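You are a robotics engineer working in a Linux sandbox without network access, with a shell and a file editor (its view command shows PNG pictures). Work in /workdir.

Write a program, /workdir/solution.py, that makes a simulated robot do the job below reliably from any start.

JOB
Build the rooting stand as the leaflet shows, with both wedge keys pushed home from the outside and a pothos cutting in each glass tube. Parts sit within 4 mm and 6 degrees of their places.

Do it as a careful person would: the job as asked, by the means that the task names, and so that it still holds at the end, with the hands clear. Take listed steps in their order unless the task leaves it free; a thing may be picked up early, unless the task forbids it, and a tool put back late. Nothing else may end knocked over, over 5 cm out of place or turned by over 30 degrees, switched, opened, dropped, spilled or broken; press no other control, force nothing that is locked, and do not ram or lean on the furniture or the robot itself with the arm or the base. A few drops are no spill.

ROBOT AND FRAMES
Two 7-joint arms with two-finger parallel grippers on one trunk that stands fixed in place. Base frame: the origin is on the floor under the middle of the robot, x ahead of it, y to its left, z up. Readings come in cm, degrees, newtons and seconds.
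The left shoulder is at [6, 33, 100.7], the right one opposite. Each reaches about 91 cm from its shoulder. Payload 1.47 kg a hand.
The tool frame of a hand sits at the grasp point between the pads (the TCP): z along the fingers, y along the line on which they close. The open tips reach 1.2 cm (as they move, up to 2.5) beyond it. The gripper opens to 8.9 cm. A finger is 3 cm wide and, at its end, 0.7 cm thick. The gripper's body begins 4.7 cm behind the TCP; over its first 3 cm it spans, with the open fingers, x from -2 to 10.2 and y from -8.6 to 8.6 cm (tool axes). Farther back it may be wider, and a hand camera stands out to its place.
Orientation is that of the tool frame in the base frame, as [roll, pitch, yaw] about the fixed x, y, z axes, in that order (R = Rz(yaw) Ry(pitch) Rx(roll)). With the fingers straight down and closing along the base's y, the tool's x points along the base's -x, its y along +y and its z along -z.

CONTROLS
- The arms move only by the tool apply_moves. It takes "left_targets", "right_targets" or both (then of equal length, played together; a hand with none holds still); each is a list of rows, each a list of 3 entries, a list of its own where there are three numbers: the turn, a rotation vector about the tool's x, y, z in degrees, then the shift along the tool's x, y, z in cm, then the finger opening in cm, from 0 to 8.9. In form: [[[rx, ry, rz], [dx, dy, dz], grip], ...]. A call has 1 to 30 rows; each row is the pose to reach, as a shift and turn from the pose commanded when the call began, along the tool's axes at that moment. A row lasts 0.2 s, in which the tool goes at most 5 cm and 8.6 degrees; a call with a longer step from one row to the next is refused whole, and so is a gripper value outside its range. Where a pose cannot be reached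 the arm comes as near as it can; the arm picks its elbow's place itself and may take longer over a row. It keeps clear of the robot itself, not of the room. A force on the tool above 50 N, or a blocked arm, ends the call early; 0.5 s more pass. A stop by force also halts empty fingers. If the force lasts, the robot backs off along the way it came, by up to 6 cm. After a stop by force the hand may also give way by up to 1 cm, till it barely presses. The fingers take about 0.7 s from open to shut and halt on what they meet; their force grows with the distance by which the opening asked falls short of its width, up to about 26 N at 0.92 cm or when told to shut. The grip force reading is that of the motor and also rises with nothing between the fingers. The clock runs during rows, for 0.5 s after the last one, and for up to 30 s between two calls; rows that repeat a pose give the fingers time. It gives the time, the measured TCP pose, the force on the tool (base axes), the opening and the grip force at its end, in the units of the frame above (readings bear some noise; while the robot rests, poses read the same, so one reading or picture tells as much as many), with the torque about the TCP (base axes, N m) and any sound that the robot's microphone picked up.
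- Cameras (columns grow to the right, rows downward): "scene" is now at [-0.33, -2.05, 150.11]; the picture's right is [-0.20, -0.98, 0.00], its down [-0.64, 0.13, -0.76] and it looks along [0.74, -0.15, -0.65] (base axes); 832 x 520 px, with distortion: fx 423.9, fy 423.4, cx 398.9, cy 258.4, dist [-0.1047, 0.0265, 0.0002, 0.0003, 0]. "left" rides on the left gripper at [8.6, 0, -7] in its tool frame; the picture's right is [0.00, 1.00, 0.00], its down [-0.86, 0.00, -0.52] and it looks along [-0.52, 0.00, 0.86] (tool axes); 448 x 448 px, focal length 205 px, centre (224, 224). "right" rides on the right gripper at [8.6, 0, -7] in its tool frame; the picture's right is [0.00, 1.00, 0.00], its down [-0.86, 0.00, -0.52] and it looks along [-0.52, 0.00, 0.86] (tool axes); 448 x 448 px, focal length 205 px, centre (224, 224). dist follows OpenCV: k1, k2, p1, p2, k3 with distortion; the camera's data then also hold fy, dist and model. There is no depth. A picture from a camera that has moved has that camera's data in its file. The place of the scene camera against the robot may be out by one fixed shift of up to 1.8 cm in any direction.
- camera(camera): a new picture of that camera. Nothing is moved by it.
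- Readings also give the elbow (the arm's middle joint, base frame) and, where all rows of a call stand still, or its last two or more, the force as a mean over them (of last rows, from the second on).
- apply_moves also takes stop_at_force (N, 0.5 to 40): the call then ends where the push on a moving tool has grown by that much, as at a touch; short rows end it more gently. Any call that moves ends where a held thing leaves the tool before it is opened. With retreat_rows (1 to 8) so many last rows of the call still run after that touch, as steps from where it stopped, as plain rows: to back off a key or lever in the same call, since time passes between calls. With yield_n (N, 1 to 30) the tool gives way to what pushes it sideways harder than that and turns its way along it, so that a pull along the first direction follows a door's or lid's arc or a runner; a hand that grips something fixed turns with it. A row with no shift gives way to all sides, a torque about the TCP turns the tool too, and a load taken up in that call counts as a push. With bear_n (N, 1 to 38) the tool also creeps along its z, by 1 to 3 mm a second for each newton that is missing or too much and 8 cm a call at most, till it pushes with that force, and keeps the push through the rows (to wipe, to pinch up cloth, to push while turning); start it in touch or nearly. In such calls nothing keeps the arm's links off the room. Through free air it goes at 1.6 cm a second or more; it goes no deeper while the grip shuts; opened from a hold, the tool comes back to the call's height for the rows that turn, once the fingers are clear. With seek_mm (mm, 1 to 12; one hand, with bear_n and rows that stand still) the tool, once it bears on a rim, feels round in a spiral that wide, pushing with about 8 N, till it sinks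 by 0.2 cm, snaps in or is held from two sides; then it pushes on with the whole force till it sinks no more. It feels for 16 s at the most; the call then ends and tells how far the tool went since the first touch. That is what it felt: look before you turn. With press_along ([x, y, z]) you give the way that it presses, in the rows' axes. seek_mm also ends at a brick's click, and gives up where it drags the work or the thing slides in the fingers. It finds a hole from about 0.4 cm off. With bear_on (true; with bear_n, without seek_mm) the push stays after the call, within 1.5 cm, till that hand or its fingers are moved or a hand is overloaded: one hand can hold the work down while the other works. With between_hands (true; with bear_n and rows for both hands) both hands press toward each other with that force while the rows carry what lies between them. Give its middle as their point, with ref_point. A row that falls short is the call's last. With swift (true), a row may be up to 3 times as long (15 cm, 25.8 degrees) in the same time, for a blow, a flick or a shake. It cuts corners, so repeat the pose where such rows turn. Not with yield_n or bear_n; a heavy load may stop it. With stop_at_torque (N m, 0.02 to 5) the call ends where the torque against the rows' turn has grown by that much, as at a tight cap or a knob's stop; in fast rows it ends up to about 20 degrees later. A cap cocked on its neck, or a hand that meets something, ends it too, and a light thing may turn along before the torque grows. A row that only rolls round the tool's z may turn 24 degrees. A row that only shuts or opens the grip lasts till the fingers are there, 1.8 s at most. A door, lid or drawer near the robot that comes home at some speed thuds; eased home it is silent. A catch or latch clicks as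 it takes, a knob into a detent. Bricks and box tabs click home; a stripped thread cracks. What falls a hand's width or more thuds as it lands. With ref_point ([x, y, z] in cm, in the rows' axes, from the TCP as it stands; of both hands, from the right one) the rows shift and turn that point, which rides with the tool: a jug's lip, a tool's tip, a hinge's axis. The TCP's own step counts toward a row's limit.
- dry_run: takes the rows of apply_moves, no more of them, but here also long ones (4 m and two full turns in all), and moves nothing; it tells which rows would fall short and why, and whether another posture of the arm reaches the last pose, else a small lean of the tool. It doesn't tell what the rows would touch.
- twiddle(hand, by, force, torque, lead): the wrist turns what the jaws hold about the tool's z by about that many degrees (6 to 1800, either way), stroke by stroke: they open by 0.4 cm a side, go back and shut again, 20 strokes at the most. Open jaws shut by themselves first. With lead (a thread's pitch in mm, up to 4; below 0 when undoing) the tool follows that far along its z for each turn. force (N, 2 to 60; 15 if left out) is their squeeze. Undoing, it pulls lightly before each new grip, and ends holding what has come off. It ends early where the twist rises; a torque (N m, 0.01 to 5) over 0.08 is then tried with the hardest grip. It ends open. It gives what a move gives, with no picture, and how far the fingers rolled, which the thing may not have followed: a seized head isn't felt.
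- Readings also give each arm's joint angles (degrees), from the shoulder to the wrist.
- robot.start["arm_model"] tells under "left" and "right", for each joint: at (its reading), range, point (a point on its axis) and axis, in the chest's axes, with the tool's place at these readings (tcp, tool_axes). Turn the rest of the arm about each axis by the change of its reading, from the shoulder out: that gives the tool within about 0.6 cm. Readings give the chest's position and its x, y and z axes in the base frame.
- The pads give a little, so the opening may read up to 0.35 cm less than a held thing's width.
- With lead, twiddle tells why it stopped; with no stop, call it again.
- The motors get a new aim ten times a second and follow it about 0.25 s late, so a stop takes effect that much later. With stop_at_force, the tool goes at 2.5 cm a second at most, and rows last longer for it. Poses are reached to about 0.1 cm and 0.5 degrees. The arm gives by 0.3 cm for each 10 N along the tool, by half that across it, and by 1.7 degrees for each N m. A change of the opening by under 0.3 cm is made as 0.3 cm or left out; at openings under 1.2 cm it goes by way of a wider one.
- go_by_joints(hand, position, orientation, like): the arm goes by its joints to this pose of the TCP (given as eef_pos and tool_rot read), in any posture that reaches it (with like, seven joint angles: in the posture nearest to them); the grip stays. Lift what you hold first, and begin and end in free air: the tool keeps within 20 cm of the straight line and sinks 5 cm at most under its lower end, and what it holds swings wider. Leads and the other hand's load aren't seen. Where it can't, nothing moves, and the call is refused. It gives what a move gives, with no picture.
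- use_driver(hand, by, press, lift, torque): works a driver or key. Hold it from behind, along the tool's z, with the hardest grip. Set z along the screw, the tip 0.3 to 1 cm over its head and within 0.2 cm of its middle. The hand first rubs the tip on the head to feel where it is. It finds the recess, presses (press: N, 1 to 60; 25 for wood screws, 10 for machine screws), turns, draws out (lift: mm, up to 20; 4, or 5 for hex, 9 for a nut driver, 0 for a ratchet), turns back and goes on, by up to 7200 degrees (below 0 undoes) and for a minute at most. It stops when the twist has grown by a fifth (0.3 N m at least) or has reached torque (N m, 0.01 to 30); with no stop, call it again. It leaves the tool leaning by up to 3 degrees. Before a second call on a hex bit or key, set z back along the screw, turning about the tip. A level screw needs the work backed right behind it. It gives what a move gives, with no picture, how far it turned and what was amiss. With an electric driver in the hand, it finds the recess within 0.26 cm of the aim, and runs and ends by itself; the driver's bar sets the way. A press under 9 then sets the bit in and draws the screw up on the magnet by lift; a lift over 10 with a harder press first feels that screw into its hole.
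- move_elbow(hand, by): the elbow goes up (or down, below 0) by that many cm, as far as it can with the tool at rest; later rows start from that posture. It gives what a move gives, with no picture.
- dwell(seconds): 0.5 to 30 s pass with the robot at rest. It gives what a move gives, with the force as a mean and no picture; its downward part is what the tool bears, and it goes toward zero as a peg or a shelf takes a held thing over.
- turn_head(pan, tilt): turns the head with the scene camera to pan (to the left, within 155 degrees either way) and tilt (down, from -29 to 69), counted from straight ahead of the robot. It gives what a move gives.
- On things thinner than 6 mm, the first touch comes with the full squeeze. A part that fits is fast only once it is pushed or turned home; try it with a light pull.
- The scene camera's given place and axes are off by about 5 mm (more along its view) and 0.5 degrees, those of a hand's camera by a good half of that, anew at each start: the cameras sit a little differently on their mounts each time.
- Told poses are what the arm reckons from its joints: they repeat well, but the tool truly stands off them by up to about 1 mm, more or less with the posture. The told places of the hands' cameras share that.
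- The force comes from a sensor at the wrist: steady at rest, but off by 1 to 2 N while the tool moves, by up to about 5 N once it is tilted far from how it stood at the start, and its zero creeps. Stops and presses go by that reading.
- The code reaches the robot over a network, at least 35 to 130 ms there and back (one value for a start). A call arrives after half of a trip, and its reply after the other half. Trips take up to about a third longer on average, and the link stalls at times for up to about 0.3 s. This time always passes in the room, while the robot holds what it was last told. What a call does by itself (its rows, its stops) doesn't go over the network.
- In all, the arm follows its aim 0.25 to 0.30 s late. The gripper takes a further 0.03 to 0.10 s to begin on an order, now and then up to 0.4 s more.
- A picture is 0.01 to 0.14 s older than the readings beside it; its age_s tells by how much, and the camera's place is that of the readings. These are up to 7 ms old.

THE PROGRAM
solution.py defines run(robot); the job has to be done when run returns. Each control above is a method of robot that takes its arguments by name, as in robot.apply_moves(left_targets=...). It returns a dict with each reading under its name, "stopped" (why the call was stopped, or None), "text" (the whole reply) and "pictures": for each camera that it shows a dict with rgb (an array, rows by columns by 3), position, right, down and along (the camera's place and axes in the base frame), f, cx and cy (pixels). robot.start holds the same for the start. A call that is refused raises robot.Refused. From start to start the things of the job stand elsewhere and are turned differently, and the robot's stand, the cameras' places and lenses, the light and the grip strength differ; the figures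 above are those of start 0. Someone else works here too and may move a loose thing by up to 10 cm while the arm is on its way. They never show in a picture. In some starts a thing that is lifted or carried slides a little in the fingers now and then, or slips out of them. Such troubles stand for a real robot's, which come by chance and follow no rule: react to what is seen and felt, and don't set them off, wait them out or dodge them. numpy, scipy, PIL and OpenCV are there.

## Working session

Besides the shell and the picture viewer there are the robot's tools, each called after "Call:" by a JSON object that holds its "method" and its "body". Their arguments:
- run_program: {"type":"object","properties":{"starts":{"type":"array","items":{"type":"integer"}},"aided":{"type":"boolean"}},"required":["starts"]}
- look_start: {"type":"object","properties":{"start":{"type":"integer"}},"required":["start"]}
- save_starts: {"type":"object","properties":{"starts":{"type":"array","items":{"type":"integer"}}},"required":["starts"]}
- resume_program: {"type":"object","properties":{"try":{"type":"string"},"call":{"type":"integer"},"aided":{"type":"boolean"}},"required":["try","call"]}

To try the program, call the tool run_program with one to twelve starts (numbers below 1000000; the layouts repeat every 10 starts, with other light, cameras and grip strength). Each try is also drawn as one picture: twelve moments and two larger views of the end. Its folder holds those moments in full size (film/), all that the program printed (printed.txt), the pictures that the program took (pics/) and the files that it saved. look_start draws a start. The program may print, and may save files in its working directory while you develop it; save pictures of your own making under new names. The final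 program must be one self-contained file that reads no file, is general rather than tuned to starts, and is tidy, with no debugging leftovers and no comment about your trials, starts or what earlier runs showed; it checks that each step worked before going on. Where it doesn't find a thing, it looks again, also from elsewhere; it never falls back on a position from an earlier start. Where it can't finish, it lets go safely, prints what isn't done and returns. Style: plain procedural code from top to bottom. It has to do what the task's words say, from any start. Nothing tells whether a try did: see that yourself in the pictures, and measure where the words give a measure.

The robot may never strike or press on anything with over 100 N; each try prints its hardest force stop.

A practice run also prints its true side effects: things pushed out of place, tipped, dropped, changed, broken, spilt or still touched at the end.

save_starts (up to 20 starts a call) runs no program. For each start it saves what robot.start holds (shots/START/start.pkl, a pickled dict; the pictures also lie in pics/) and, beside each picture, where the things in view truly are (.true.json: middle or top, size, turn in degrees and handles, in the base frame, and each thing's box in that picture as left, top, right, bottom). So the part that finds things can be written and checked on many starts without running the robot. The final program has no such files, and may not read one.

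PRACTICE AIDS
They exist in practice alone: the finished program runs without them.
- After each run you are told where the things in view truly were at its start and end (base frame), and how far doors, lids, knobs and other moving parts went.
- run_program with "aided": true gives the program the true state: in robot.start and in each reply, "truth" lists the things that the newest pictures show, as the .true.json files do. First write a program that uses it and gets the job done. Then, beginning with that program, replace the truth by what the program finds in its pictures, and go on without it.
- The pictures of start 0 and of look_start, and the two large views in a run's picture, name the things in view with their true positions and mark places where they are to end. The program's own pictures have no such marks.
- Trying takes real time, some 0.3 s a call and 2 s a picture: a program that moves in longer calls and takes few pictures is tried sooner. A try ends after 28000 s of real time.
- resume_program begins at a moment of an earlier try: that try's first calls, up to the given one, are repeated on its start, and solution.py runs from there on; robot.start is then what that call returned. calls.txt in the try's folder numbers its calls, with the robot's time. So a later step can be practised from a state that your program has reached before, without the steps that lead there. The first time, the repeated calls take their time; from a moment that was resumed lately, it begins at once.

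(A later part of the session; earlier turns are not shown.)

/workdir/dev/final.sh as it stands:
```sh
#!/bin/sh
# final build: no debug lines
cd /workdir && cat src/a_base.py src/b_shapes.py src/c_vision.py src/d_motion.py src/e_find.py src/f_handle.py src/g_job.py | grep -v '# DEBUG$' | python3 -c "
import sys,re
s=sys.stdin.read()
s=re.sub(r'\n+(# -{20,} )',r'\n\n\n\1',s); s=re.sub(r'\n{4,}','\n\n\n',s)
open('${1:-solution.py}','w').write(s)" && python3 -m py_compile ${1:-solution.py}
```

```bash
cd /workdir && dev/final.sh && wc -l solution.py && awk 'length>120' solution.py | wc -l && grep -n -i "dbg\|debug\|truth" solution.py; ls -d */ | head -50; ls tries 2>/dev/null | tail -15
```

```text
1731 solution.py
0
__pycache__/
dev/
pics/
runs/
shots/
src/
src_v1/
src_v2/
src_v3/
src_v4/
src_v5/
start0/
view/
```

```bash
cd /workdir && sed -n 1,480p solution.py
```

```text
"""Builds the rooting stand: uprights, two rails, wedge keys, glass tubes and cuttings.

Lengths are in cm and angles in degrees. Poses are 4 x 4 matrices in the base frame.
"""
from itertools import product

import cv2
import numpy as np
from scipy.optimize import least_squares
from scipy.spatial import ConvexHull
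from scipy.spatial.transform import Rotation

UP = np.array([0.0, 0.0, 1.0])
HANDS = ("left", "right")
FULL_OPEN = 8.9

S = {}          # the robot, its last readings and what has been learnt about the cameras
THINGS = {}     # name -> shape, pose, what it sits on, and the hand that holds it (the pose is then in the tool frame)


class Trouble(Exception):
    """A step did not go as planned."""


# ---------------------------------------------------------------- poses

def turn(vector):
    return cv2.Rodrigues(np.radians(np.asarray(vector, float)))[0]


def turn_of(R):
    return Rotation.from_matrix(R).as_rotvec(degrees=True)


def frame(p=(0, 0, 0), R=None):
    T = np.eye(4)
    T[:3, 3] = p
    if R is not None:
        T[:3, :3] = R
    return T


def flat(x, y, z, yaw):
    return frame((x, y, z), turn((0, 0, yaw)))


def inverse(T):
    return frame(-T[:3, :3].T @ T[:3, 3], T[:3, :3].T)


def apply(T, points):
    return np.asarray(points, float) @ T[:3, :3].T + T[:3, 3]


def shifted(T, by):
    return frame(T[:3, 3] + by, T[:3, :3])


def nudged(T, step, about=(0, 0, 0)):
    """T after a shift and a turn (six numbers) in its own axes, round a point of its own."""
    R, about = turn(step[3:]), np.asarray(about, float)
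    return T @ frame(step[:3] + about - R @ about, R)


def unit(v):
    v = np.asarray(v, float)
    return v / (np.linalg.norm(v, axis=-1, keepdims=True) + 1e-12)


def wrap(angle, period=360.0):
    return (angle + period / 2) % period - period / 2


def heading(v):
    return float(np.degrees(np.arctan2(v[1], v[0])))


def along(T, towards):
    """The heading of a thing's length, taken the way that is nearer to a heading."""
    return towards + wrap(heading(T[:3, 0]) - towards, 180)


def angle_between(a, b):
    return float(np.degrees(np.arccos(np.clip(unit(a) @ unit(b), -1, 1))))


def tool_axes(azimuth, tilt):
    """Fingers down, then swung out towards the azimuth by the tilt, with the camera on the upper side."""
    return turn((0, 0, azimuth)) @ turn((0, -tilt, 0)) @ np.diag([1.0, -1.0, -1.0])


# ---------------------------------------------------------------- shapes
# Every shape is a set of prisms. Points along their edges are what is matched to the pictures.

CELL = 0.04


def rectangle(half_x, half_y, x=0.0, y=0.0):
    return np.array([(-half_x, -half_y), (half_x, -half_y), (half_x, half_y), (-half_x, half_y)]) + (x, y)


def circle(radius, x=0.0):
    a = np.linspace(0, 2 * np.pi, 24, endpoint=False)
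    return radius * np.c_[np.cos(a), np.sin(a)] + (x, 0)


def ring_samples(ring, spacing, corner):
    """Points on a closed line with its direction there; lines of many corners are circles."""
    after, before = np.roll(ring, -1, 0), np.roll(ring, 1, 0)
    if len(ring) >= 24:
        return ring, unit(after - before)
    points, ways = [], []
    for a, b in zip(ring, after):
        length = np.linalg.norm(b - a)
        margin = min(corner, 0.35 * length) / length
        count = max(2, round(length / spacing))
        points += [a + (b - a) * t for t in np.linspace(margin, 1 - margin, count)]
        ways += [unit(b - a)] * count
    return np.array(points), np.array(ways)


def prism(outline, holes, z0, z1, axes=np.eye(3), spacing=0.6, corner=0.6, ribs=False, blind=False):
    """An outline (anticlockwise) with holes, drawn out from z0 to z1 along the last of the axes.

    An edge point holds its place, its direction, the normals of its two faces and the way to its twin
    on the other side of the prism.
    """
    rows = []
    for ring, inner in [(outline, False)] + [(h[::-1], True) for h in holes]:
        points, ways = ring_samples(ring, spacing * (0.7 if inner else 1), 0.22 if inner else corner)
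        for z, face in ((z1, UP), (z0, -UP))[:1 if inner and blind else 2]:
            twin = face * (z0 - z1) * (not (inner and blind))
            rows += [np.r_[p, z, w, 0, face, w[1], -w[0], 0, twin] for p, w in zip(points, ways)]
        for a, b, c in zip(np.roll(ring, 1, 0), ring, np.roll(ring, -1, 0)):
            u, v = unit(b - a), unit(c - b)
            if ribs and u[0] * v[1] - u[1] * v[0] > 0.5:
                rows += [np.r_[b, z, UP, u[1], -u[0], 0, v[1], -v[0], 0, 0, 0, 0] for z in np.linspace(z0, z1, 7)[1:-1]]
    low, high = np.min(outline, 0), np.max(outline, 0)
    mask = np.zeros(np.ceil((high - low) / CELL).astype(int)[::-1] + 1, np.uint8)
    for ring, value in [(outline, 1)] + [(h, 0) for h in holes]:
        cv2.fillPoly(mask, [np.round((ring - low) / CELL).astype(np.int32)], value)
    return dict(edges=np.array(rows).reshape(-1, 5, 3) @ axes.T, axes=axes, mask=mask,
                low=np.r_[low, z0], high=np.r_[high, z1])


def shape(*prisms, barrels=(), clear=False, level=None, rings=(), falls=()):
    """Barrels (radius, z0, z1) are round sides, whose outline depends on the eye. Clear things hide nothing.

    Rings (radius, z) mark room that the thing takes up beyond its prisms. Falls are the turns after which it can lie.
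    """
    edges = np.vstack([p["edges"] for p in prisms])
    points = np.vstack([edges[:, 0]] + [np.c_[circle(r)[::2], np.full(12, z)] for r, z in rings])
    return dict(prisms=() if clear else prisms, edges=edges, points=points, low=points.min(0), high=points.max(0),
                barrels=barrels, level=level or points[:, 2].max(), falls=[turn(fall) for fall in falls])


def board(length, width, thickness, slot, blind=False):
    holes = [circle(1.42, x) for x in HOLES] + [rectangle(0.65, slot / 2, x) for x in (-SLOT, SLOT)]
    return shape(prism(rectangle(length / 2, width / 2), holes, 0, thickness, blind=blind), falls=[(0, 0, 0)][blind:])


HOLES = np.array([-7.2, -2.4, 2.4, 7.2])        # along the base and the rails
SLOT, WEB = 11.2, 1.95                          # the slots' place, and the wood between two holes
RACK_HOLES = np.array([-8.1, -2.7, 2.7, 8.1])   # along the two holders
BASE_TOP, RAIL = 2.4, 1.27
TENON, WIDE_STEP, LONG_STEP, UPRIGHT_TOP = 1.5, 5.0, 10.7, 14.88
KEY_HEAD, KEY_TOP = 0.42, 2.4                   # where the head begins along the key, and its height
TUBE_TOP = 13.5
CORK, PLUG, STEM = 1.62, 1.2, 5.6               # the cork's cap above its seat, its plug and the stem below

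STEPS = [(1.28, 0), (1.28, TENON), (2.6, TENON), (2.6, WIDE_STEP), (1.78, WIDE_STEP), (1.78, LONG_STEP - 0.15),
         (1.63, LONG_STEP), (1.28, LONG_STEP), (1.28, UPRIGHT_TOP - 0.45), (1.04, UPRIGHT_TOP)]
SHAPES = {
    "base": board(28.0, 9.2, BASE_TOP, 2.7, blind=True),
    "wide rail": board(27.0, 5.6, RAIL, 3.7),
    "long rail": board(31.2, 4.6, RAIL, 2.7),
    "upright": shape(prism(np.array(STEPS + [(-y, z) for y, z in STEPS[::-1]]), [rectangle(0.66, 0.55, 0, 12.45)],
                           -0.59, 0.59, np.array([[0, 0, 1.0], [1, 0, 0], [0, 1, 0]]), 0.45, 0.25, ribs=True),
                     falls=[(0, 0, 0), (0, -90, 0), (98, 0, 0)]),
    "key": shape(prism(np.array([(-2, 0), (2, 0), (2, KEY_TOP), (KEY_HEAD, KEY_TOP), (KEY_HEAD, 0.78), (-2, 0.54)]), [],
                       -0.58, 0.58, np.array([[1.0, 0, 0], [0, 0, -1], [0, 1, 0]]), 0.25, 0.2, ribs=True), level=0.5,
                 falls=[(0, 0, 0), (90, 0, 0), (-90, 0, 0), (0, 90, 0), (0, 180, 0), (0, 143, 0)]),
    "block": shape(prism(rectangle(5.5, 4.0), [rectangle(0.73, 1.43, x) for x in (-2.8, 2.8)], 0, 1.8, blind=True)),
    "tube holder": shape(prism(rectangle(11.0, 2.6), [circle(1.48, x) for x in RACK_HOLES], 0, 3.0, blind=True)),
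    "cutting holder": shape(prism(rectangle(11.6, 2.6), [], 6.6, 7.4), prism(rectangle(11.6, 2.6), [], 0, 0.8)),
    "tube": shape(prism(circle(1.345), [circle(1.03)], TUBE_TOP - 0.05, TUBE_TOP, blind=True),
                  prism(circle(1.06), [], 0, 0.2), barrels=[(1.32, 2.0, TUBE_TOP - 0.5)], clear=True,
                  rings=[(1.3, z) for z in range(1, 13)], falls=[(0, 0, 0), (0, -90, 0)]),
    "cutting": shape(prism(circle(1.6), [], 0, CORK), prism(circle(0.98), [], -PLUG, 0),
                     barrels=[(1.6, 0.3, CORK - 0.3), (0.19, -STEM + 0.5, -PLUG - 0.3)],
                     rings=[(0.4, -STEM), (1.0, -PLUG), (1.0, 3), (1.8, 4), (1.8, 5), (1.7, 6), (1.5, 7.6)],
                     falls=[(0, -90, 0), (0, -115, 0)]),
}


def add(name, T, on=None):
    """Enters a thing; its name is that of its shape, with a number behind it where there are several."""
    THINGS[name] = dict(name=name, shape=SHAPES[name.rstrip(" 1234")], T=T, on=on, hand=None,
                        match=0.0, count=0, pivot=(0, 0, 0), lost=False, alarms=0, slots=[])
    return THINGS[name]


def family(name):
    """A thing and all that sits on it."""
    return [THINGS[name]] + [t for child in THINGS.values() if child["on"] == name for t in family(child["name"])]


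def put(name, T):
    """Gives a thing a new pose and carries along what sits on it."""
    change = T @ np.linalg.inv(THINGS[name]["T"])
    for thing in family(name):
        thing["T"] = change @ thing["T"]


def pose(name):
    """The present pose of a thing in the base frame."""
    thing = THINGS[name]
    return tool_pose(thing["hand"]) @ thing["T"] if thing["hand"] else thing["T"]


def lose(name):
    """Forgets where a thing is, but for the spot near which it has to be."""
    T = flat(*pose(name)[:2, 3], -100, heading(pose(name)[:3, 0]))
    THINGS[name].update(T=T, hand=None, on=None, pivot=(0, 0, 0), lost=True)


# ---------------------------------------------------------------- pictures

EDGE_NOISE = 0.5                                            # pixels
WOBBLE = np.array([0.03, 0.03, 0.03, 0.06, 0.06, 0.06])     # of a reading of the tool's pose
MOUNT_SLACK = np.array([0.2, 0.2, 0.4, 0.3, 0.3, 0.3])      # of a camera on its hand


def tool_pose(hand):
    R = Rotation.from_euler("xyz", S["last"][hand + "_tool_rot"], degrees=True).as_matrix()
    return frame(S["last"][hand + "_eef_pos"], R)


def opening(hand):
    return S["last"][hand + "_grip_width"]


def picture(hand):
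    """A picture from a hand's camera, with the state of both hands and of what they hold."""
    shot = S["robot"].camera(camera=hand)["pictures"][hand]
    return dict(hand=hand, image=shot["rgb"].astype(np.float32), f=shot["f"], wobble=np.zeros(6),
                centre=np.array([shot["cx"], shot["cy"]]) - 0.5,
                tool={h: tool_pose(h) for h in HANDS}, width={h: opening(h) for h in HANDS})


def camera_pose(view):
    return nudged(view["tool"][view["hand"]] @ S["camera"][view["hand"]], S["mount"][view["hand"]] + view["wobble"])


def to_pixels(view, local):
    return local[..., :2] / np.maximum(local[..., 2:], 0.5) * view["f"] + view["centre"]


def project(view, points):
    return to_pixels(view, apply(inverse(camera_pose(view)), points))


def sample(image, pixels, outside=0.0):
    grid = pixels.astype(np.float32).reshape(len(pixels), -1, 2)
    values = cv2.remap(image, grid, None, cv2.INTER_LINEAR, borderValue=outside)
    return values.reshape(pixels.shape[:-1] + image.shape[2:])


def pose_in(view, thing):
    """The pose of a thing in the base frame at the time of a picture."""
    if thing["hand"] is None:
        return thing["T"]
    tool, camera = view["tool"][thing["hand"]], S["camera"][thing["hand"]]
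    if thing["hand"] == view["hand"]:
        tool = nudged(tool @ camera, view["wobble"]) @ inverse(camera)
    return tool @ thing["T"]


def blocked(solid, T, points, eye):
    """Which of the points a prism with pose T hides from the eye."""
    into = inverse(T @ frame(R=solid["axes"]))
    start = apply(into, points)
    way = apply(into, eye) - start + 1e-9
    a, b = (solid["low"] - start) / way, (solid["high"] - start) / way
    near, far = np.maximum(np.minimum(a, b).max(1), 0), np.minimum(np.maximum(a, b).min(1), 1)
    hit = near < far
    if hit.any() and solid["mask"] is not None:
        t = near[hit, None] + (far - near)[hit, None] * np.linspace(0.01, 0.99, 16)
        cell = np.round((start[hit, None, :2] + t[..., None] * way[hit, None, :2] - solid["low"][:2]) / CELL)
        cell = np.clip(cell.astype(int), 0, np.array(solid["mask"].shape[::-1]) - 1)
        hit[hit] = solid["mask"][cell[..., 1], cell[..., 0]].any(1)
    return hit


def tip_reach(width):
    """How far the finger tips reach beyond the TCP at an opening."""
    return float(np.interp(width, (0, 1.5, 3, 4.5, 6, 7.5, 8.9), (2.5, 2.53, 2.48, 2.35, 2.1, 1.72, 1.2)))


def hand_boxes(width, grow=0.0):
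    """Boxes (low, high) round the fingers, their links and the gripper's body, in the tool frame."""
    tip, half = tip_reach(width), width / 2
    sides = [((-1.6, half, tip - 1.2), (1.6, half + 0.75, tip)),
             ((-1.6, half, tip - 4.2), (1.6, half + 1.15, tip - 1.2)),
             ((-1.6, half + 0.3, tip - 6.0), (1.6, half + 2.4, tip - 3.4)),
             ((-1.6, half + 0.3, -8.5), (1.6, half + 4.8, tip - 5.2))]
    boxes = sides + [((a[0], -b[1], a[2]), (b[0], -a[1], b[2])) for a, b in sides]
    boxes += [((-3.2, -5.6, -16), (3.2, 5.6, -7.3)), ((-6.5, -2.5, -17), (-3, 2.5, -9.5)),
              ((-5.0, -5.0, -32), (5.0, 5.0, -16))]
    return [(np.array(a) - grow, np.array(b) + grow) for a, b in boxes]


def hidden_by_hands(view, points, pixels, grow=0.15):
    height, width = view["image"].shape[:2]
    hidden = (pixels < 4).any(1) | (pixels > (width - 5, height - 5)).any(1)
    hidden |= pixels[:, 1] > 372 + 55 * np.clip((abs(pixels[:, 0] - 224) - 130) / 94, 0, 1) ** 2
    eye = camera_pose(view)[:3, 3]
    for hand in HANDS:
        for low, high in hand_boxes(view["width"][hand], grow):
            hidden |= blocked(dict(low=low, high=high, axes=np.eye(3), mask=None), view["tool"][hand], points, eye)
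    return hidden


def leafy(view, pixels):
    """Which of the pixels lie on or beside a leaf."""
    if "leaves" not in view:
        red, green, blue = cv2.GaussianBlur(view["image"], (0, 0), 1.0).transpose(2, 0, 1)
        view["leaves"] = cv2.dilate(np.float32(green > 1.25 * np.maximum(red, blue) + 4), np.ones((5, 5)))
    return sample(view["leaves"], pixels) > 0.5


def with_flanks(form, eye):
    """The edge points of a shape, with the outline that its round sides have for an eye."""
    edges = [form["edges"]]
    for (radius, z0, z1), side in product(form["barrels"], (-1, 1)):
        R = turn(UP * (heading(eye) + side * np.degrees(np.arccos(radius / max(radius, np.hypot(*eye[:2]))))))
        edges += [[[R @ (radius, 0, z), UP, R @ (1, 0.1, 0), R @ (1, -0.1, 0), 0 * UP]] for z in np.arange(z0, z1, 0.3)]
    return np.vstack(edges)


def visible_edges(view, thing):
    """The edge points of a thing that should show in a picture: place and direction in its own frame, and weight."""
    T, camera = pose_in(view, thing), camera_pose(view)
    eye = apply(inverse(T), camera[:3, 3])
    point, way, face_a, face_b, twin = with_flanks(thing["shape"], eye).transpose(1, 0, 2)
    sight = unit(eye - point)
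    a, b = (face_a * sight).sum(1), (face_b * sight).sum(1)
    outline = (a > 0) != (b > 0)
    pixel, normal = edge_geometry(view, thing, point, way)[1:3]
    apart = abs(((project(view, apply(T, point + twin)) - pixel) * normal).sum(1)) + 9 * ~twin.any(1)
    keep = (outline | ((np.minimum(a, b) > 0) & (apart > 3))) & (abs((way * sight).sum(1)) < 0.95)
    world = apply(T, point + 0.06 * (face_a + face_b))
    local = apply(inverse(camera), world)
    stem = point[:, 2] < -PLUG
    keep &= (local[:, 2] > 2) & (stem | ~leafy(view, pixel))
    keep[keep] = ~hidden_by_hands(view, world[keep], to_pixels(view, local[keep]))
    for screen in THINGS.values():
        for solid in screen["shape"]["prisms"] * bool(keep.any()):
            keep[keep] = ~blocked(solid, pose_in(view, screen), world[keep], camera[:3, 3])
    return point[keep], way[keep], np.where(outline[keep], 1.0, 0.5)


def edge_geometry(view, thing, point, way):
    """Edge points in the camera's frame, their pixels, the edges' normals there, and pixels along these per cm."""
    M = inverse(camera_pose(view)) @ pose_in(view, thing)
    local = apply(M, point)
    pixel = to_pixels(view, local)
    tangent = unit(to_pixels(view, apply(M, point + 0.01 * way)) - pixel)
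    normal = np.c_[-tangent[:, 1], tangent[:, 0]]
    slope = np.stack([((to_pixels(view, local + 0.01 * e) - pixel) * normal).sum(1) * 100 for e in np.eye(3)], 1)
    return local, pixel, normal, slope


def nearest_edges(view, pixel, normal, reach):
    """For each pixel, how far along its normal the picture's edge lies, and how strong that edge is."""
    s = np.arange(-reach - 2.5, reach + 2.51, 0.5)
    tangent = np.c_[normal[:, 1], -normal[:, 0]]
    line = pixel[:, None] + s[:, None] * normal[:, None]
    profile = sum(sample(view["image"], line + k * tangent[:, None]) for k in (-1, 0, 1)) / 3
    rise = (profile[:, 4:] - profile[:, :-4] + 1.5 * (profile[:, 3:-1] - profile[:, 1:-3])) / 3.5
    strength = np.sqrt((rise ** 2).sum(2) / 3 + 2 * rise.var(2))
    left, middle, right = strength[:, :-2], strength[:, 1:-1], strength[:, 2:]
    s = s[3:-3]
    merit = np.where((middle >= left) & (middle > right), np.sqrt(middle) * np.exp(-(s / reach) ** 2), 0)
    best, rows = merit.argmax(1), np.arange(len(pixel))
    left, middle, right = left[rows, best], middle[rows, best], right[rows, best]
    offset = s[best] + 0.25 * np.clip((left - right) / (left - 2 * middle + right - 1e-6), -1, 1)
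    contrast = 100 * middle / (profile[rows, best + 3].mean(1) + 40)
    return offset, np.where(merit[rows, best] > 0, contrast, 0)


def lever(slope, arm):
    """Change of pixel distances with a shift (cm) and a turn (degrees), for points at the given arms."""
    return np.c_[slope, np.radians(np.cross(arm, slope))]


def fit(views, slacks, reaches=(3, 2, 1.5, 1.5), mounts=False):
    """Moves the named things, each within its slack, till their edges lie on the edges in the pictures.

    What sits on a thing moves with it. With mounts, the cameras' places on the hands are found as well.
    Each thing gets a "match": the share of its edge points that lie on an edge in the pictures. The result is
    that share for the first thing's lengthwise or crosswise edges, whichever is less.
    """
    names = list(slacks)
    members = [(i, t) for i, name in enumerate(names) for t in family(name)]
    start = [THINGS[name]["T"].copy() for name in names]
    wobbles = [WOBBLE * (len(views) > 1)] * len(views)
    slack = np.concatenate(list(slacks.values()) + wobbles + [MOUNT_SLACK * mounts] * 2) + 1e-5
    x = np.concatenate([np.zeros(6 * (len(names) + len(views)))] + [S["mount"][h] * mounts for h in HANDS])
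    for view in views:
        view["wobble"] = np.zeros(6)
    for round_, reach in enumerate(reaches):
        if round_ in (0, 2):
            seen = [(j, i, k, *visible_edges(view, thing))
                    for j, view in enumerate(views) for k, (i, thing) in enumerate(members)]
        rows = [np.zeros((0, len(x) + 3))]
        for j, i, k, point, way, trust in (entry for entry in seen if len(entry[3]) > 2):
            view, thing = views[j], members[k][1]
            local, pixel, normal, slope = edge_geometry(view, thing, point, way)
            offset, contrast = nearest_edges(view, pixel, normal, reach)
            into = inverse(pose_in(view, THINGS[names[i]])) @ camera_pose(view)
            J = np.zeros((len(point), len(x) // 6, 6))
            J[:, i] = lever(slope @ into[:3, :3].T, apply(into, local) - THINGS[names[i]]["pivot"])
            J[:, len(names) + j] = -lever(slope, local) * (thing["hand"] != view["hand"])
            J[:, HANDS.index(view["hand"]) - 2] = -lever(slope, local)
            weight = trust * np.clip((contrast - 1.5) / 4, 0, 1)
            rows.append(np.c_[J.reshape(len(point), -1), offset, weight, np.full(len(point), k)])
        rows = np.vstack(rows)
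        J, (offset, weight, owner) = rows[:, :-3], rows[:, -3:].T
        step = np.zeros(len(x))
        for scale in reach * np.array([0.8, 0.5, 0.3, 0.25]):
            w = weight / (1 + ((offset - J @ step) / scale) ** 2) ** 2 / EDGE_NOISE ** 2
            step = np.linalg.solve(J.T @ (J * w[:, None]) + np.diag(slack ** -2.0), J.T @ (w * offset) - x / slack ** 2)
        x += step
        blocks = x.reshape(-1, 6).copy()
        for i, name in enumerate(names):
            put(name, nudged(start[i], blocks[i], THINGS[name]["pivot"]))
        for j, view in enumerate(views):
            view["wobble"] = blocks[len(names) + j]
        if mounts:
            S["mount"] = dict(zip(HANDS, blocks[-2:]))
    good = (abs(offset - J @ step) < 0.7) & (weight > 0.1)
    for k, (_, thing) in enumerate(members):
        thing["count"] = int((owner == k).sum())
        thing["match"] = float(good[owner == k].sum() / max(thing["count"], 1))
    telling = unit(J[:, :3])[:, :2] ** 2
    return float(((good @ telling) / (telling.sum(0) + 2)).min())


def match(name, doubt=5):
    """How well a thing, with all that sits on it, lay on the edges in the last fit. Doubt tells against few points."""
    things = family(name)
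    return sum(t["match"] * t["count"] for t in things) / (sum(t["count"] for t in things) + doubt)


# ---------------------------------------------------------------- searching the table

GRID = np.stack(np.meshgrid(np.arange(44, 90, 0.25), np.arange(-46, 48, 0.25), indexing="ij"), -1)
KERNEL = np.stack(np.meshgrid(*[np.arange(-70, 71) / 4] * 2, indexing="ij"), -1)
FOUND = 0.45                                            # the least match of a thing that counts as found
RESTING = np.array([0.3, 0.3, 0.06, 0.03, 0.03, 1.5])   # the slack of a thing on the table whose place is known,
LYING = np.array([1.0, 1.0, 0.03, 0.05, 0.05, 6.0])     # of one whose place is a guess,
ASKEW = np.array([0.6, 0.6, 0.6, 5.0, 5.0, 5.0])        # of one that may lie on something else,
LOOSE = np.array([0.1, 0.1, 0.05, 1.5, 1.5, 1.0])       # of one that has dropped into a slot,
SEATED = np.array([0.05, 0.05, 0.04, 0.4, 0.4, 1.0])    # and of a part that sits in another


def on_plane(view, image, z):
    """A picture as it falls on a level plane over the table, and where the plane shows in it."""
    points = np.c_[GRID.reshape(-1, 2), np.full(GRID.size // 2, z)]
    pixels = project(view, points)
    few = np.s_[::4, ::4]
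    shown = ~hidden_by_hands(view, points.reshape(*GRID.shape[:2], 3)[few].reshape(-1, 3),
                             pixels.reshape(GRID.shape)[few].reshape(-1, 2), 0.4)
    shown = shown.reshape(GRID[few].shape[:2]).repeat(4, 0).repeat(4, 1)
    return sample(image, pixels.reshape(GRID.shape)), shown


def tint(view):
    """For each pixel, from 0 to 1, how surely its colour is not the table's."""
```

```bash
cd /workdir && sed -n 481,900p solution.py
```

```text
    if "tint" not in view:
        light = np.log(cv2.GaussianBlur(view["image"], (0, 0), 0.8) + 6)
        table, shown = on_plane(view, light, S["table"])
        table = table[shown & (table[..., 2] > np.median(table[shown][:, 2]))]
        hue = np.linalg.norm(np.diff(light - np.median(table - table[:, :1], 0), axis=2), axis=2)
        dark = np.median(table[:, 1]) - light[..., 1]
        view["tint"] = np.clip(np.maximum((hue - 0.035) / 0.05, (dark - 0.85) / 0.2), 0, 1).astype(np.float32)
    return view["tint"]


def cover(views, height):
    """For each picture, a map of where something is at a height over the table; masked where it is hidden."""
    maps, shown = zip(*[on_plane(view, tint(view), S["table"] + height) for view in views])
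    return np.ma.array(maps, mask=~np.array(shown))


def beyond(name, T, grid):
    """How far the cells of a grid lie outside the patch that a thing with pose T stands over."""
    sides = ConvexHull(apply(T, THINGS[name]["shape"]["points"])[:, :2]).equations
    return (grid @ sides[:, :2].T + sides[:, 2]).max(-1)


def footprint(name, margin):
    return (beyond(name, pose(name), GRID) < margin) & ~np.bool_(THINGS[name]["lost"])


def candidates(views, form, taken, count):
    """The poses on the table at which a patch of the shape's size stands out best."""
    covered = cover(views, form["level"]).mean(0).filled(0.5).astype(np.float32)
    yaws = np.arange(0, 180, 180 / min(90, round(form["high"][0] * 8)))
    scores = []
    for yaw in yaws:
        off = (abs(KERNEL @ turn((0, 0, yaw))[:2, :2]) - form["high"][:2]).max(-1)
        inside, band = (off < 0) & (off > -0.9), (off > 0.3) & (off < 1.3)
        kernel = np.float32(inside / inside.sum() - band / band.sum())
        scores.append(cv2.filter2D(covered, -1, kernel, borderType=cv2.BORDER_REPLICATE))
    best, yaw = np.max(scores, 0), yaws[np.argmax(scores, 0)]
    for name in taken:
        best[footprint(name, 0.3)] = -1
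    poses = []
    for _ in range(count):
        cell = np.unravel_index(best.argmax(), best.shape)
        if best[cell] > 0.25:
            poses.append(flat(*GRID[cell], S["table"], yaw[cell]))
        best[np.linalg.norm(GRID - GRID[cell], axis=-1) < 2.0] = -1
    return poses


def brightness(view):
    return np.log(cv2.GaussianBlur(view["image"], (0, 0), 0.7) + 25)


def changed(view):
    """For each pixel, up to 1, how much it differs from the survey's picture from the same place, if there is one."""
    for first in S["surveyed"]:
        if abs(first["tool"][first["hand"]] - view["tool"][view["hand"]]).max() < 0.3:
            now, then, near = brightness(view), brightness(first), np.ones((3, 3))
            change = np.maximum(now - cv2.dilate(then, near), cv2.erode(then, near) - now).clip(0).sum(2)
            return cv2.dilate(np.clip(cv2.GaussianBlur(change, (0, 0), 2) * 5 - 0.6, 0.1, 1), np.ones((7, 7)))
    return 1.0


def strange_edges(view, name):
    """For each pixel, the direction of new edges near it (as a doubled angle), save those of the other known things."""
    dy, dx = np.gradient(brightness(view), axis=(0, 1))
    weight = changed(view) / ((dx * dx + dy * dy).sum(2) + 0.003)
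    field = np.dstack([(dx * dx - dy * dy).sum(2) * weight, (2 * dx * dy).sum(2) * weight])
    for thing in THINGS.values():
        point, way, _ = visible_edges(view, thing)
        for ends in project(view, apply(pose_in(view, thing), point[:, None] + way[:, None] * [[-0.3], [0.3]])):
            if thing["name"] != name:
                cv2.line(field, *np.round(ends).astype(int).tolist(), (0, 0), 4)
    return np.float32(field)


def tops(name, limit):
    """A map of how high the other things stand over the table, leaving out those that are higher than a limit."""
    heights = np.zeros(GRID.shape[:2], np.float32)
    for thing in THINGS.values():
        top = apply(thing["T"], thing["shape"]["points"])[:, 2].max() - S["table"]
        if thing["name"] != name and 0 < top < limit:
            heights = np.maximum(heights, np.float32(top * footprint(thing["name"], -0.3)))
    return heights


def cells(points):
    return (points[..., 1::-1] - GRID[0, 0, ::-1]) * 4


def let_down(guesses, hull, layers):
    """Turns and places for guesses (x, y, roll, pitch, yaw, layer), each resting on one of two maps of heights."""
    R = np.float32(Rotation.from_euler("xyz", guesses[:, 2:5], degrees=True).as_matrix().transpose(0, 2, 1))
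    place, under = np.float32(guesses[:, None, :3] * (1, 1, 0)), hull @ R
    below = np.where(guesses[:, 5:] > 0, *[sample(layer, cells(under + place)) for layer in layers])
    place[:, 0, 2] = S["table"] + (below - under[..., 2]).max(1)
    return R, place


def evidence(view, field, points, ways):
    """How well each of many sets of edge points lies along the edges of a picture."""
    pixel = project(view, points)
    u, v = np.moveaxis(unit(project(view, points + 0.1 * ways) - pixel), -1, 0)
    found = sample(field, pixel)
    return (found[..., 0] * (v * v - u * u) - found[..., 1] * 2 * u * v).mean(1)


def fallen_poses(views, name):
    """Likely poses of a thing that has fallen, any way up, on the table or on other things.

    Random poses near its last place are let down; those whose edges show best are kept and varied, ever more finely.
    """
    form, random, poses = THINGS[name]["shape"], np.random.default_rng(), []
    fields, low, high = [strange_edges(view, name) for view in views], tops(name, 4), tops(name, 99)
    inland = cv2.erode(np.float32(S["bare"] & (GRID[..., 0] < 85)), np.ones((9, 9)))
    spread = np.array([0.12, 0.12, 2.0 * (not form["barrels"]), 1.2, 9 / abs(form["points"]).max(), 0])
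    for fall in form["falls"]:
        edges = with_flanks(form, 30 * fall[2])
        edges = random.permutation(edges[(edges[:, 2:4] @ fall[2]).max(1) > 0.3 * edges[:, 4].any(1) - 0.01])[:50]
        centre, hull = edges[:, 0].mean(0), random.permutation(form["edges"][:, 0])[:60]
        point, way, hull = (np.float32(p @ fall.T) for p in (edges[:, 0] - centre, edges[:, 1], hull - centre))
        stands = np.ptp(hull[:, 2]) > 8     # a tall thing may lean, with its foot in a hole
        layers, lean = ([low, np.minimum(low, 0.6)], 16) if stands else ([low, high], 8)
        guesses = random.normal(size=(30000, 6)) * (8, 8, lean * spread[2] / 2, lean, 400, 1)
        guesses[:, :2] += pose(name)[:2, 3]
        guesses[::3, 2:4] = 0
        for blur in (3.5, 2.8, 2.2, 1.6, 1.2):
            R, place = let_down(guesses, hull, layers)
            score = sum(evidence(view, cv2.GaussianBlur(field, (0, 0), blur), point @ R + place, way @ R)
                        for view, field in zip(views, fields))
            order = np.argsort(-score * sample(inland, cells(place))[:, 0])[:3000]
            kinds = np.round(guesses[order][:, [0, 1, 4]] / (1.5, 1.5, 30))
            kept = order[np.sort(np.unique(kinds, axis=0, return_index=True)[1])][:int(30 * blur)]
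            changes = random.normal(size=(80, len(kept), 6)) * blur * spread
            guesses = np.vstack([guesses[kept], *(guesses[kept] + changes)])
        poses += [frame(place[k, 0], R[k].T @ fall) @ frame(-centre) for k in kept[:5]]
    return poses


def on_table(name, T, up=None):
    """A pose of a thing on the table, tipped to the nearest way in which it can lie, or till a given side is up."""
    form = THINGS[name]["shape"]
    if up is None:
        up = max((fall[2] for fall in form["falls"]), key=lambda side: side @ T[2, :3], default=UP)
    T = nudged(T, np.r_[0, 0, 0, unit(np.cross(up, T[2, :3])) * angle_between(up, T[2, :3])], form["points"].mean(0))
    return shifted(T, (S["table"] - apply(T, form["edges"][:, 0])[:, 2].min()) * UP)


def middle_of(name):
    return apply(pose(name), THINGS[name]["shape"]["points"].mean(0))


def toppled(name):
    return pose(name)[2, 2] < 0.7


def perched(name):
    """Whether a thing rests on something else than the table."""
    points = THINGS[name]["shape"]["edges"][:, 0]
    return abs(apply(pose(name), points) - apply(on_table(name, pose(name)), points)).max() > 0.5


def overlaps(name):
    """Whether a thing would take up the room of another."""
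    core = 0.3 * middle_of(name) + 0.7 * apply(pose(name), THINGS[name]["shape"]["points"])
    others = set(THINGS) - {thing["name"] for thing in family(name)}
    inside = sum(blocked(solid, pose(n), core, core + 0.01).mean()
                 for n in others for solid in THINGS[n]["shape"]["prisms"])
    return inside > 0.15 or any(np.linalg.norm(middle_of(name) - middle_of(n)) < 1.2 for n in others)


def level_slack(name, slack):
    """The slack of a thing on the table, in its own axes. One that may rock or lean has more."""
    if name[:-2] == "cutting" or perched(name):
        return ASKEW / 2
    return (slack.reshape(2, 3) @ abs(pose(name)[:3, :3])).ravel()


def search(views, name, taken, needed=FOUND):
    """Looks for a thing all over the table, away from the things that are taken. Tells whether it was found.

    Once the table is known, a part is also looked for lying about, and in the slots into which it may have dropped.
    Less is asked of one in its holder: glass and stems show faintly, and an empty hole looks nothing like them.
    """
    thing, before = THINGS[name], pose(name)

    def trial(T, slack, on=None):
        put(name, T)
        fit(views, {name: level_slack(name, slack) if slack is LYING else slack}, (5, 3, 2, 1.5))
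        credit = 0.2 * ("holder" in on) if on else -0.05 * (slack is ASKEW) - 0.5 * overlaps(name)
        return match(name, 35) + credit, thing["T"], on

    trials = [trial(pose(on) @ local, LOOSE, on) for on, local in thing["slots"]]
    if name in SEEN_BY:
        for T in candidates(views, thing["shape"], taken, 6) + [on_table(name, before, UP)]:
            for half_turn in (0, 180)[:1 + name.startswith("key")]:
                trials.append(trial(flat(*T[:3, 3], along(T, heading(before[:3, 0])) + half_turn), LYING))
    put(name, before)
    if "bare" in S and thing["shape"]["falls"] and max([t[0] for t in trials], default=0) < 0.75:
        for T in fallen_poses(views, name):
            trials.append(trial(T, ASKEW))
            trials.append(trial(on_table(name, thing["T"]), LYING))
    score, T, on = max(trials, key=lambda t: t[0])
    put(name, T if score > needed else before)
    thing.update(lost=score <= needed, on=on if score > needed else None)
    return score > needed


# ---------------------------------------------------------------- arms

SHOULDER = {"left": np.array([6.0, 33.0, 100.7]), "right": np.array([6.0, -33.0, 100.7])}
ARM = 64.0      # from the shoulder to the wrist, with a little in reserve
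CAMERA_BOXES = [((6.5, -2.5, -11.5), (11.5, 2.5, -5.5)), ((3.0, -1.5, -17.0), (11.5, 1.5, -9.0))]


def arm_chain(hand, angles):
    """The tool's pose, and a point on each joint's axis, for seven joint angles."""
    model, chest = S["robot"].start["arm_model"][hand], np.array(S["robot"].start["chest position"])
    T, points = frame(chest), []
    for point, axis, angle, at in zip(model["point"], model["axis"], angles, model["at"]):
        points.append(apply(T, point))
        R = turn(unit(axis) * (angle - at))
        T = T @ frame(point - R @ point, R)
    return T @ frame(model["tcp"], np.array(model["tool_axes"]).T), np.array(points)


def stretch(hand, T):
    """How far the wrist has to be from the shoulder at least, for a pose of the tool."""
    shoulder = apply(inverse(T), SHOULDER[hand])
    return float(np.hypot(np.hypot(shoulder[0], shoulder[1]) - 7.6, shoulder[2] + 24.7))


def posture(hand, T):
    """Joint angles for a pose, with the elbow up and the joints well inside their ranges."""
    limits = np.array(S["robot"].start["arm_model"][hand]["range"])

    def misfit(q):
        reached, points = arm_chain(hand, q)
        error = inverse(T) @ reached
        return np.r_[error[:3, 3], 20 * cv2.Rodrigues(error[:3, :3])[0].ravel(),
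                     0.002 * q[2], 0.001 * q[4], 0.0005 * q[6], 0.004 * (132 - points[3, 2])]

    trials = [least_squares(misfit, [10, 20, 0, 100, j5, 30, j7], bounds=(limits[:, 0] + 8, limits[:, 1] - 8),
                            max_nfev=40) for j5, j7 in ((0, 0), (50, -80), (-50, 80))]
    return [float(q) for q in min(trials, key=lambda trial: trial.cost).x]


def force(hand):
    return np.array(S["last"][hand + "_ft_force"])


def note(hand, reply, aim):
    """Keeps the readings, and the pose that the arm was last told, which its next rows count from."""
    S["last"] = reply
    error = inverse(tool_pose(hand)) @ aim
    slack = 0.3 + 0.03 * np.linalg.norm(force(hand))
    reached = np.linalg.norm(error[:3, 3]) < slack and np.linalg.norm(turn_of(error[:3, :3])) < 5 * slack
    S["aim"][hand] = aim if reached and not reply["stopped"] else tool_pose(hand)
    return reply["stopped"] or ("fell short" if np.linalg.norm(error[:3, 3]) > 0.9 else None)


def azimuth_of(T):
    return wrap(heading(T[:3, 1]) + 90)


def between(a, b, step):
    """Poses on the straight way between two, close enough for rows. The hand swings by way of the front."""
    swing = azimuth_of(b) - azimuth_of(a)
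    swing = wrap(swing) if abs(swing) > 300 else swing
    shift, spin = b[:3, 3] - a[:3, 3], turn_of(a[:3, :3].T @ turn(-swing * UP) @ b[:3, :3])
    count = int(max(1, np.ceil(np.linalg.norm(shift) / step), np.ceil((np.linalg.norm(spin) + abs(swing)) / 7)))
    return [frame(a[:3, 3] + shift * t, turn(swing * t * UP) @ a[:3, :3] @ turn(spin * t))
            for t in np.arange(1, count + 1) / count]


def through(poses, step):
    return [T for a, b in zip(poses, poses[1:]) for T in between(a, b, step)]


def move(hand, *goals, step=2.5, **options):
    """Takes the tool through the poses on straight lines. Gives the reason if it was stopped.

    Of several calls the last is a full one, which gives the arm room to find a posture that reaches the end.
    """
    path = through((S["aim"][hand], *goals), step)
    for last in range(len(path), 0, -30)[::-1]:
        part = path[:last][-30:]
        changes = [inverse(S["aim"][hand]) @ T for T in part]
        rows = [[turn_of(T[:3, :3]).tolist(), T[:3, 3].tolist(), S["grip"][hand]] for T in changes]
        stopped = note(hand, S["robot"].apply_moves(**{hand + "_targets": rows}, **options), part[-1])
        if stopped:
            return stopped
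    return None


def travel(hand, goal):
    """Goes to a pose in free air by the joints, which also brings the arm into a good posture."""
    try:
        reply = S["robot"].go_by_joints(hand=hand, position=goal[:3, 3].tolist(), like=posture(hand, goal),
                                        orientation=Rotation.from_matrix(goal[:3, :3]).as_euler("xyz", True).tolist())
    except S["robot"].Refused:
        return move(hand, goal)
    return note(hand, reply, goal)


def grip(hand, width):
    S["grip"][hand] = float(np.clip(width, 0, FULL_OPEN))
    rows = [[[0, 0, 0], [0, 0, 0], S["grip"][hand]]]
    note(hand, S["robot"].apply_moves(**{hand + "_targets": rows}), S["aim"][hand])
    return opening(hand)


def viewpoint(hand, target, distance, azimuth, tilt=31.0):
    """The tool pose at which the hand's camera looks at a point from a distance."""
    R, camera = tool_axes(azimuth, tilt), S["camera"][hand]
    return frame(np.asarray(target, float) - R @ (camera[:3, 3] + distance * camera[:3, 2]), R)


# ---------------------------------------------------------------- keeping clear

def cloud(*left_out):
    """Points on all the things that stand on the table."""
    return np.vstack([[(0, 0, -100.0)]] + [apply(t["T"], t["shape"]["points"]) for t in THINGS.values()
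                                           if t["hand"] is None and t["name"] not in left_out])


def box_gap(points, low, high):
    return float(np.linalg.norm(np.maximum(np.maximum(low - points, points - high), 0), axis=1).min())


def hand_gap(T, width, points):
    """How near the hand comes to the points. The finger tips, which are placed exactly, count as a little smaller."""
    local = apply(inverse(T), points)
    local = np.vstack([local[np.linalg.norm(local - (0, 0, -10), axis=1) < 25], (99, 0, 0)])
    gaps = [box_gap(local, np.array(low), np.array(high)) for low, high in hand_boxes(width) + CAMERA_BOXES]
    corners = [apply(T, (x, y, z))[2] - S["table"] for x, z in ((-6.5, -9.5), (11.5, -5.5), (-5, -32)) for y in (-3, 3)]
    return min(gaps + corners)


def load_gap(T, name, points):
    """How near a held thing comes to the points, or to low things on the table, for a pose of the tool."""
    form, T = THINGS[name]["shape"], T @ THINGS[name]["T"]
    height = apply(T, form["points"])[:, 2].min() - S["table"]
    return min(box_gap(apply(inverse(T), points), form["low"], form["high"]), height - 2)


def ceiling():
    return cloud()[:, 2].max()


def go(hand, goal, width=None):
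    """Takes the empty hand up, over everything, and down to a pose. The fingers get their width before it sinks."""
    now, level, points = S["aim"][hand], max(ceiling(), S["table"] + 15) + 9, cloud()
    width = width or opening(hand)
    near = np.linalg.norm(now[:3, 3] - goal[:3, 3]) < 12 and angle_between(now[:3, 0], goal[:3, 0]) < 35
    over = now
    if not (near and min(hand_gap(T, max(width, opening(hand)), points) for T in between(now, goal, 1.5)) > 1.0):
        if now[2, 3] < level - 1:
            move(hand, raised(hand, now, level))
        over = raised(hand, goal, level)
        travel(hand, over)
    if abs(opening(hand) - width) > 0.2:
        grip(hand, width)
    if over is not goal:
        move(hand, goal)


def raised(hand, T, level):
    """A pose brought up to a level, and drawn in towards the shoulder as far as the arm's reach needs."""
    if T[2, 3] > level - 1:
        return T
    T = shifted(T, UP * (level - T[2, 3]))
    inwards = unit((SHOULDER[hand] - T[:3, 3]) * (1, 1, 0))
    return shifted(T, inwards * 1.1 * max(0, stretch(hand, T) - ARM + 0.5))


def begin(robot):
    S.clear()
    THINGS.clear()
    S.update(robot=robot, last=robot.start, table=74.0, mount={h: np.zeros(6) for h in HANDS}, camera={}, homes=[])
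    S["aim"] = {h: tool_pose(h) for h in HANDS}
    S["grip"] = {h: min(opening(h), FULL_OPEN) for h in HANDS}
    for hand in HANDS:
        shot = robot.start["pictures"][hand]
        u, _, v = np.linalg.svd(np.c_[shot["right"], shot["down"], shot["along"]])
        S["camera"][hand] = inverse(tool_pose(hand)) @ frame(shot["position"], u @ v)


# ---------------------------------------------------------------- finding the things

LOOKOUTS = {"left": [((58, 28), 32, 0), ((63, 6), 33, -15), ((68, 26), 31, 35)],
            "right": [((57, -30), 34, 0), ((66, -20), 34, 15), ((62, -2), 33, 65)]}
PARKED = {"left": ((47, 36, 29), 0, 31), "right": ((54, -29, 27), 70, 70)}     # from where the right hand watches
SEEN_BY = {"base": "left", "wide rail": "left", "long rail": "left", "block": "left",
           "tube holder": "right", "cutting holder": "right", "key 1": "left", "key 2": "left"}
NEARBY = [0 * UP] + [(0.5 if angle % 60 else 0.25) * turn(angle * UP)[:, 0]
                     for angle in sorted(range(0, 360, 30), key=lambda angle: angle % 60)]
LEANS = (0, -12, -6, 6, 12)     # of an upright in the block


def other(hand):
    return HANDS[hand == "left"]


def held_by(hand):
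    return next((name for name, thing in THINGS.items() if thing["hand"] == hand), None)


def park(hand):
    """Takes a hand, with what it may hold, to its own side."""
    place, azimuth, tilt = PARKED[hand]
    place, name = place + S["table"] * UP, held_by(hand)
    if name:
        carry(name, frame(place + (12, np.sign(place[1]) * 4, 0), S["aim"][hand][:3, :3]) @ THINGS[name]["T"])
    elif np.linalg.norm(S["aim"][hand][:3, 3] - place) > 1:
        go(hand, frame(place, tool_axes(azimuth, tilt)))


def overview(hand, aside=0.0):
    """Pictures of the hand's half of the table from above."""
    park(other(hand))
```

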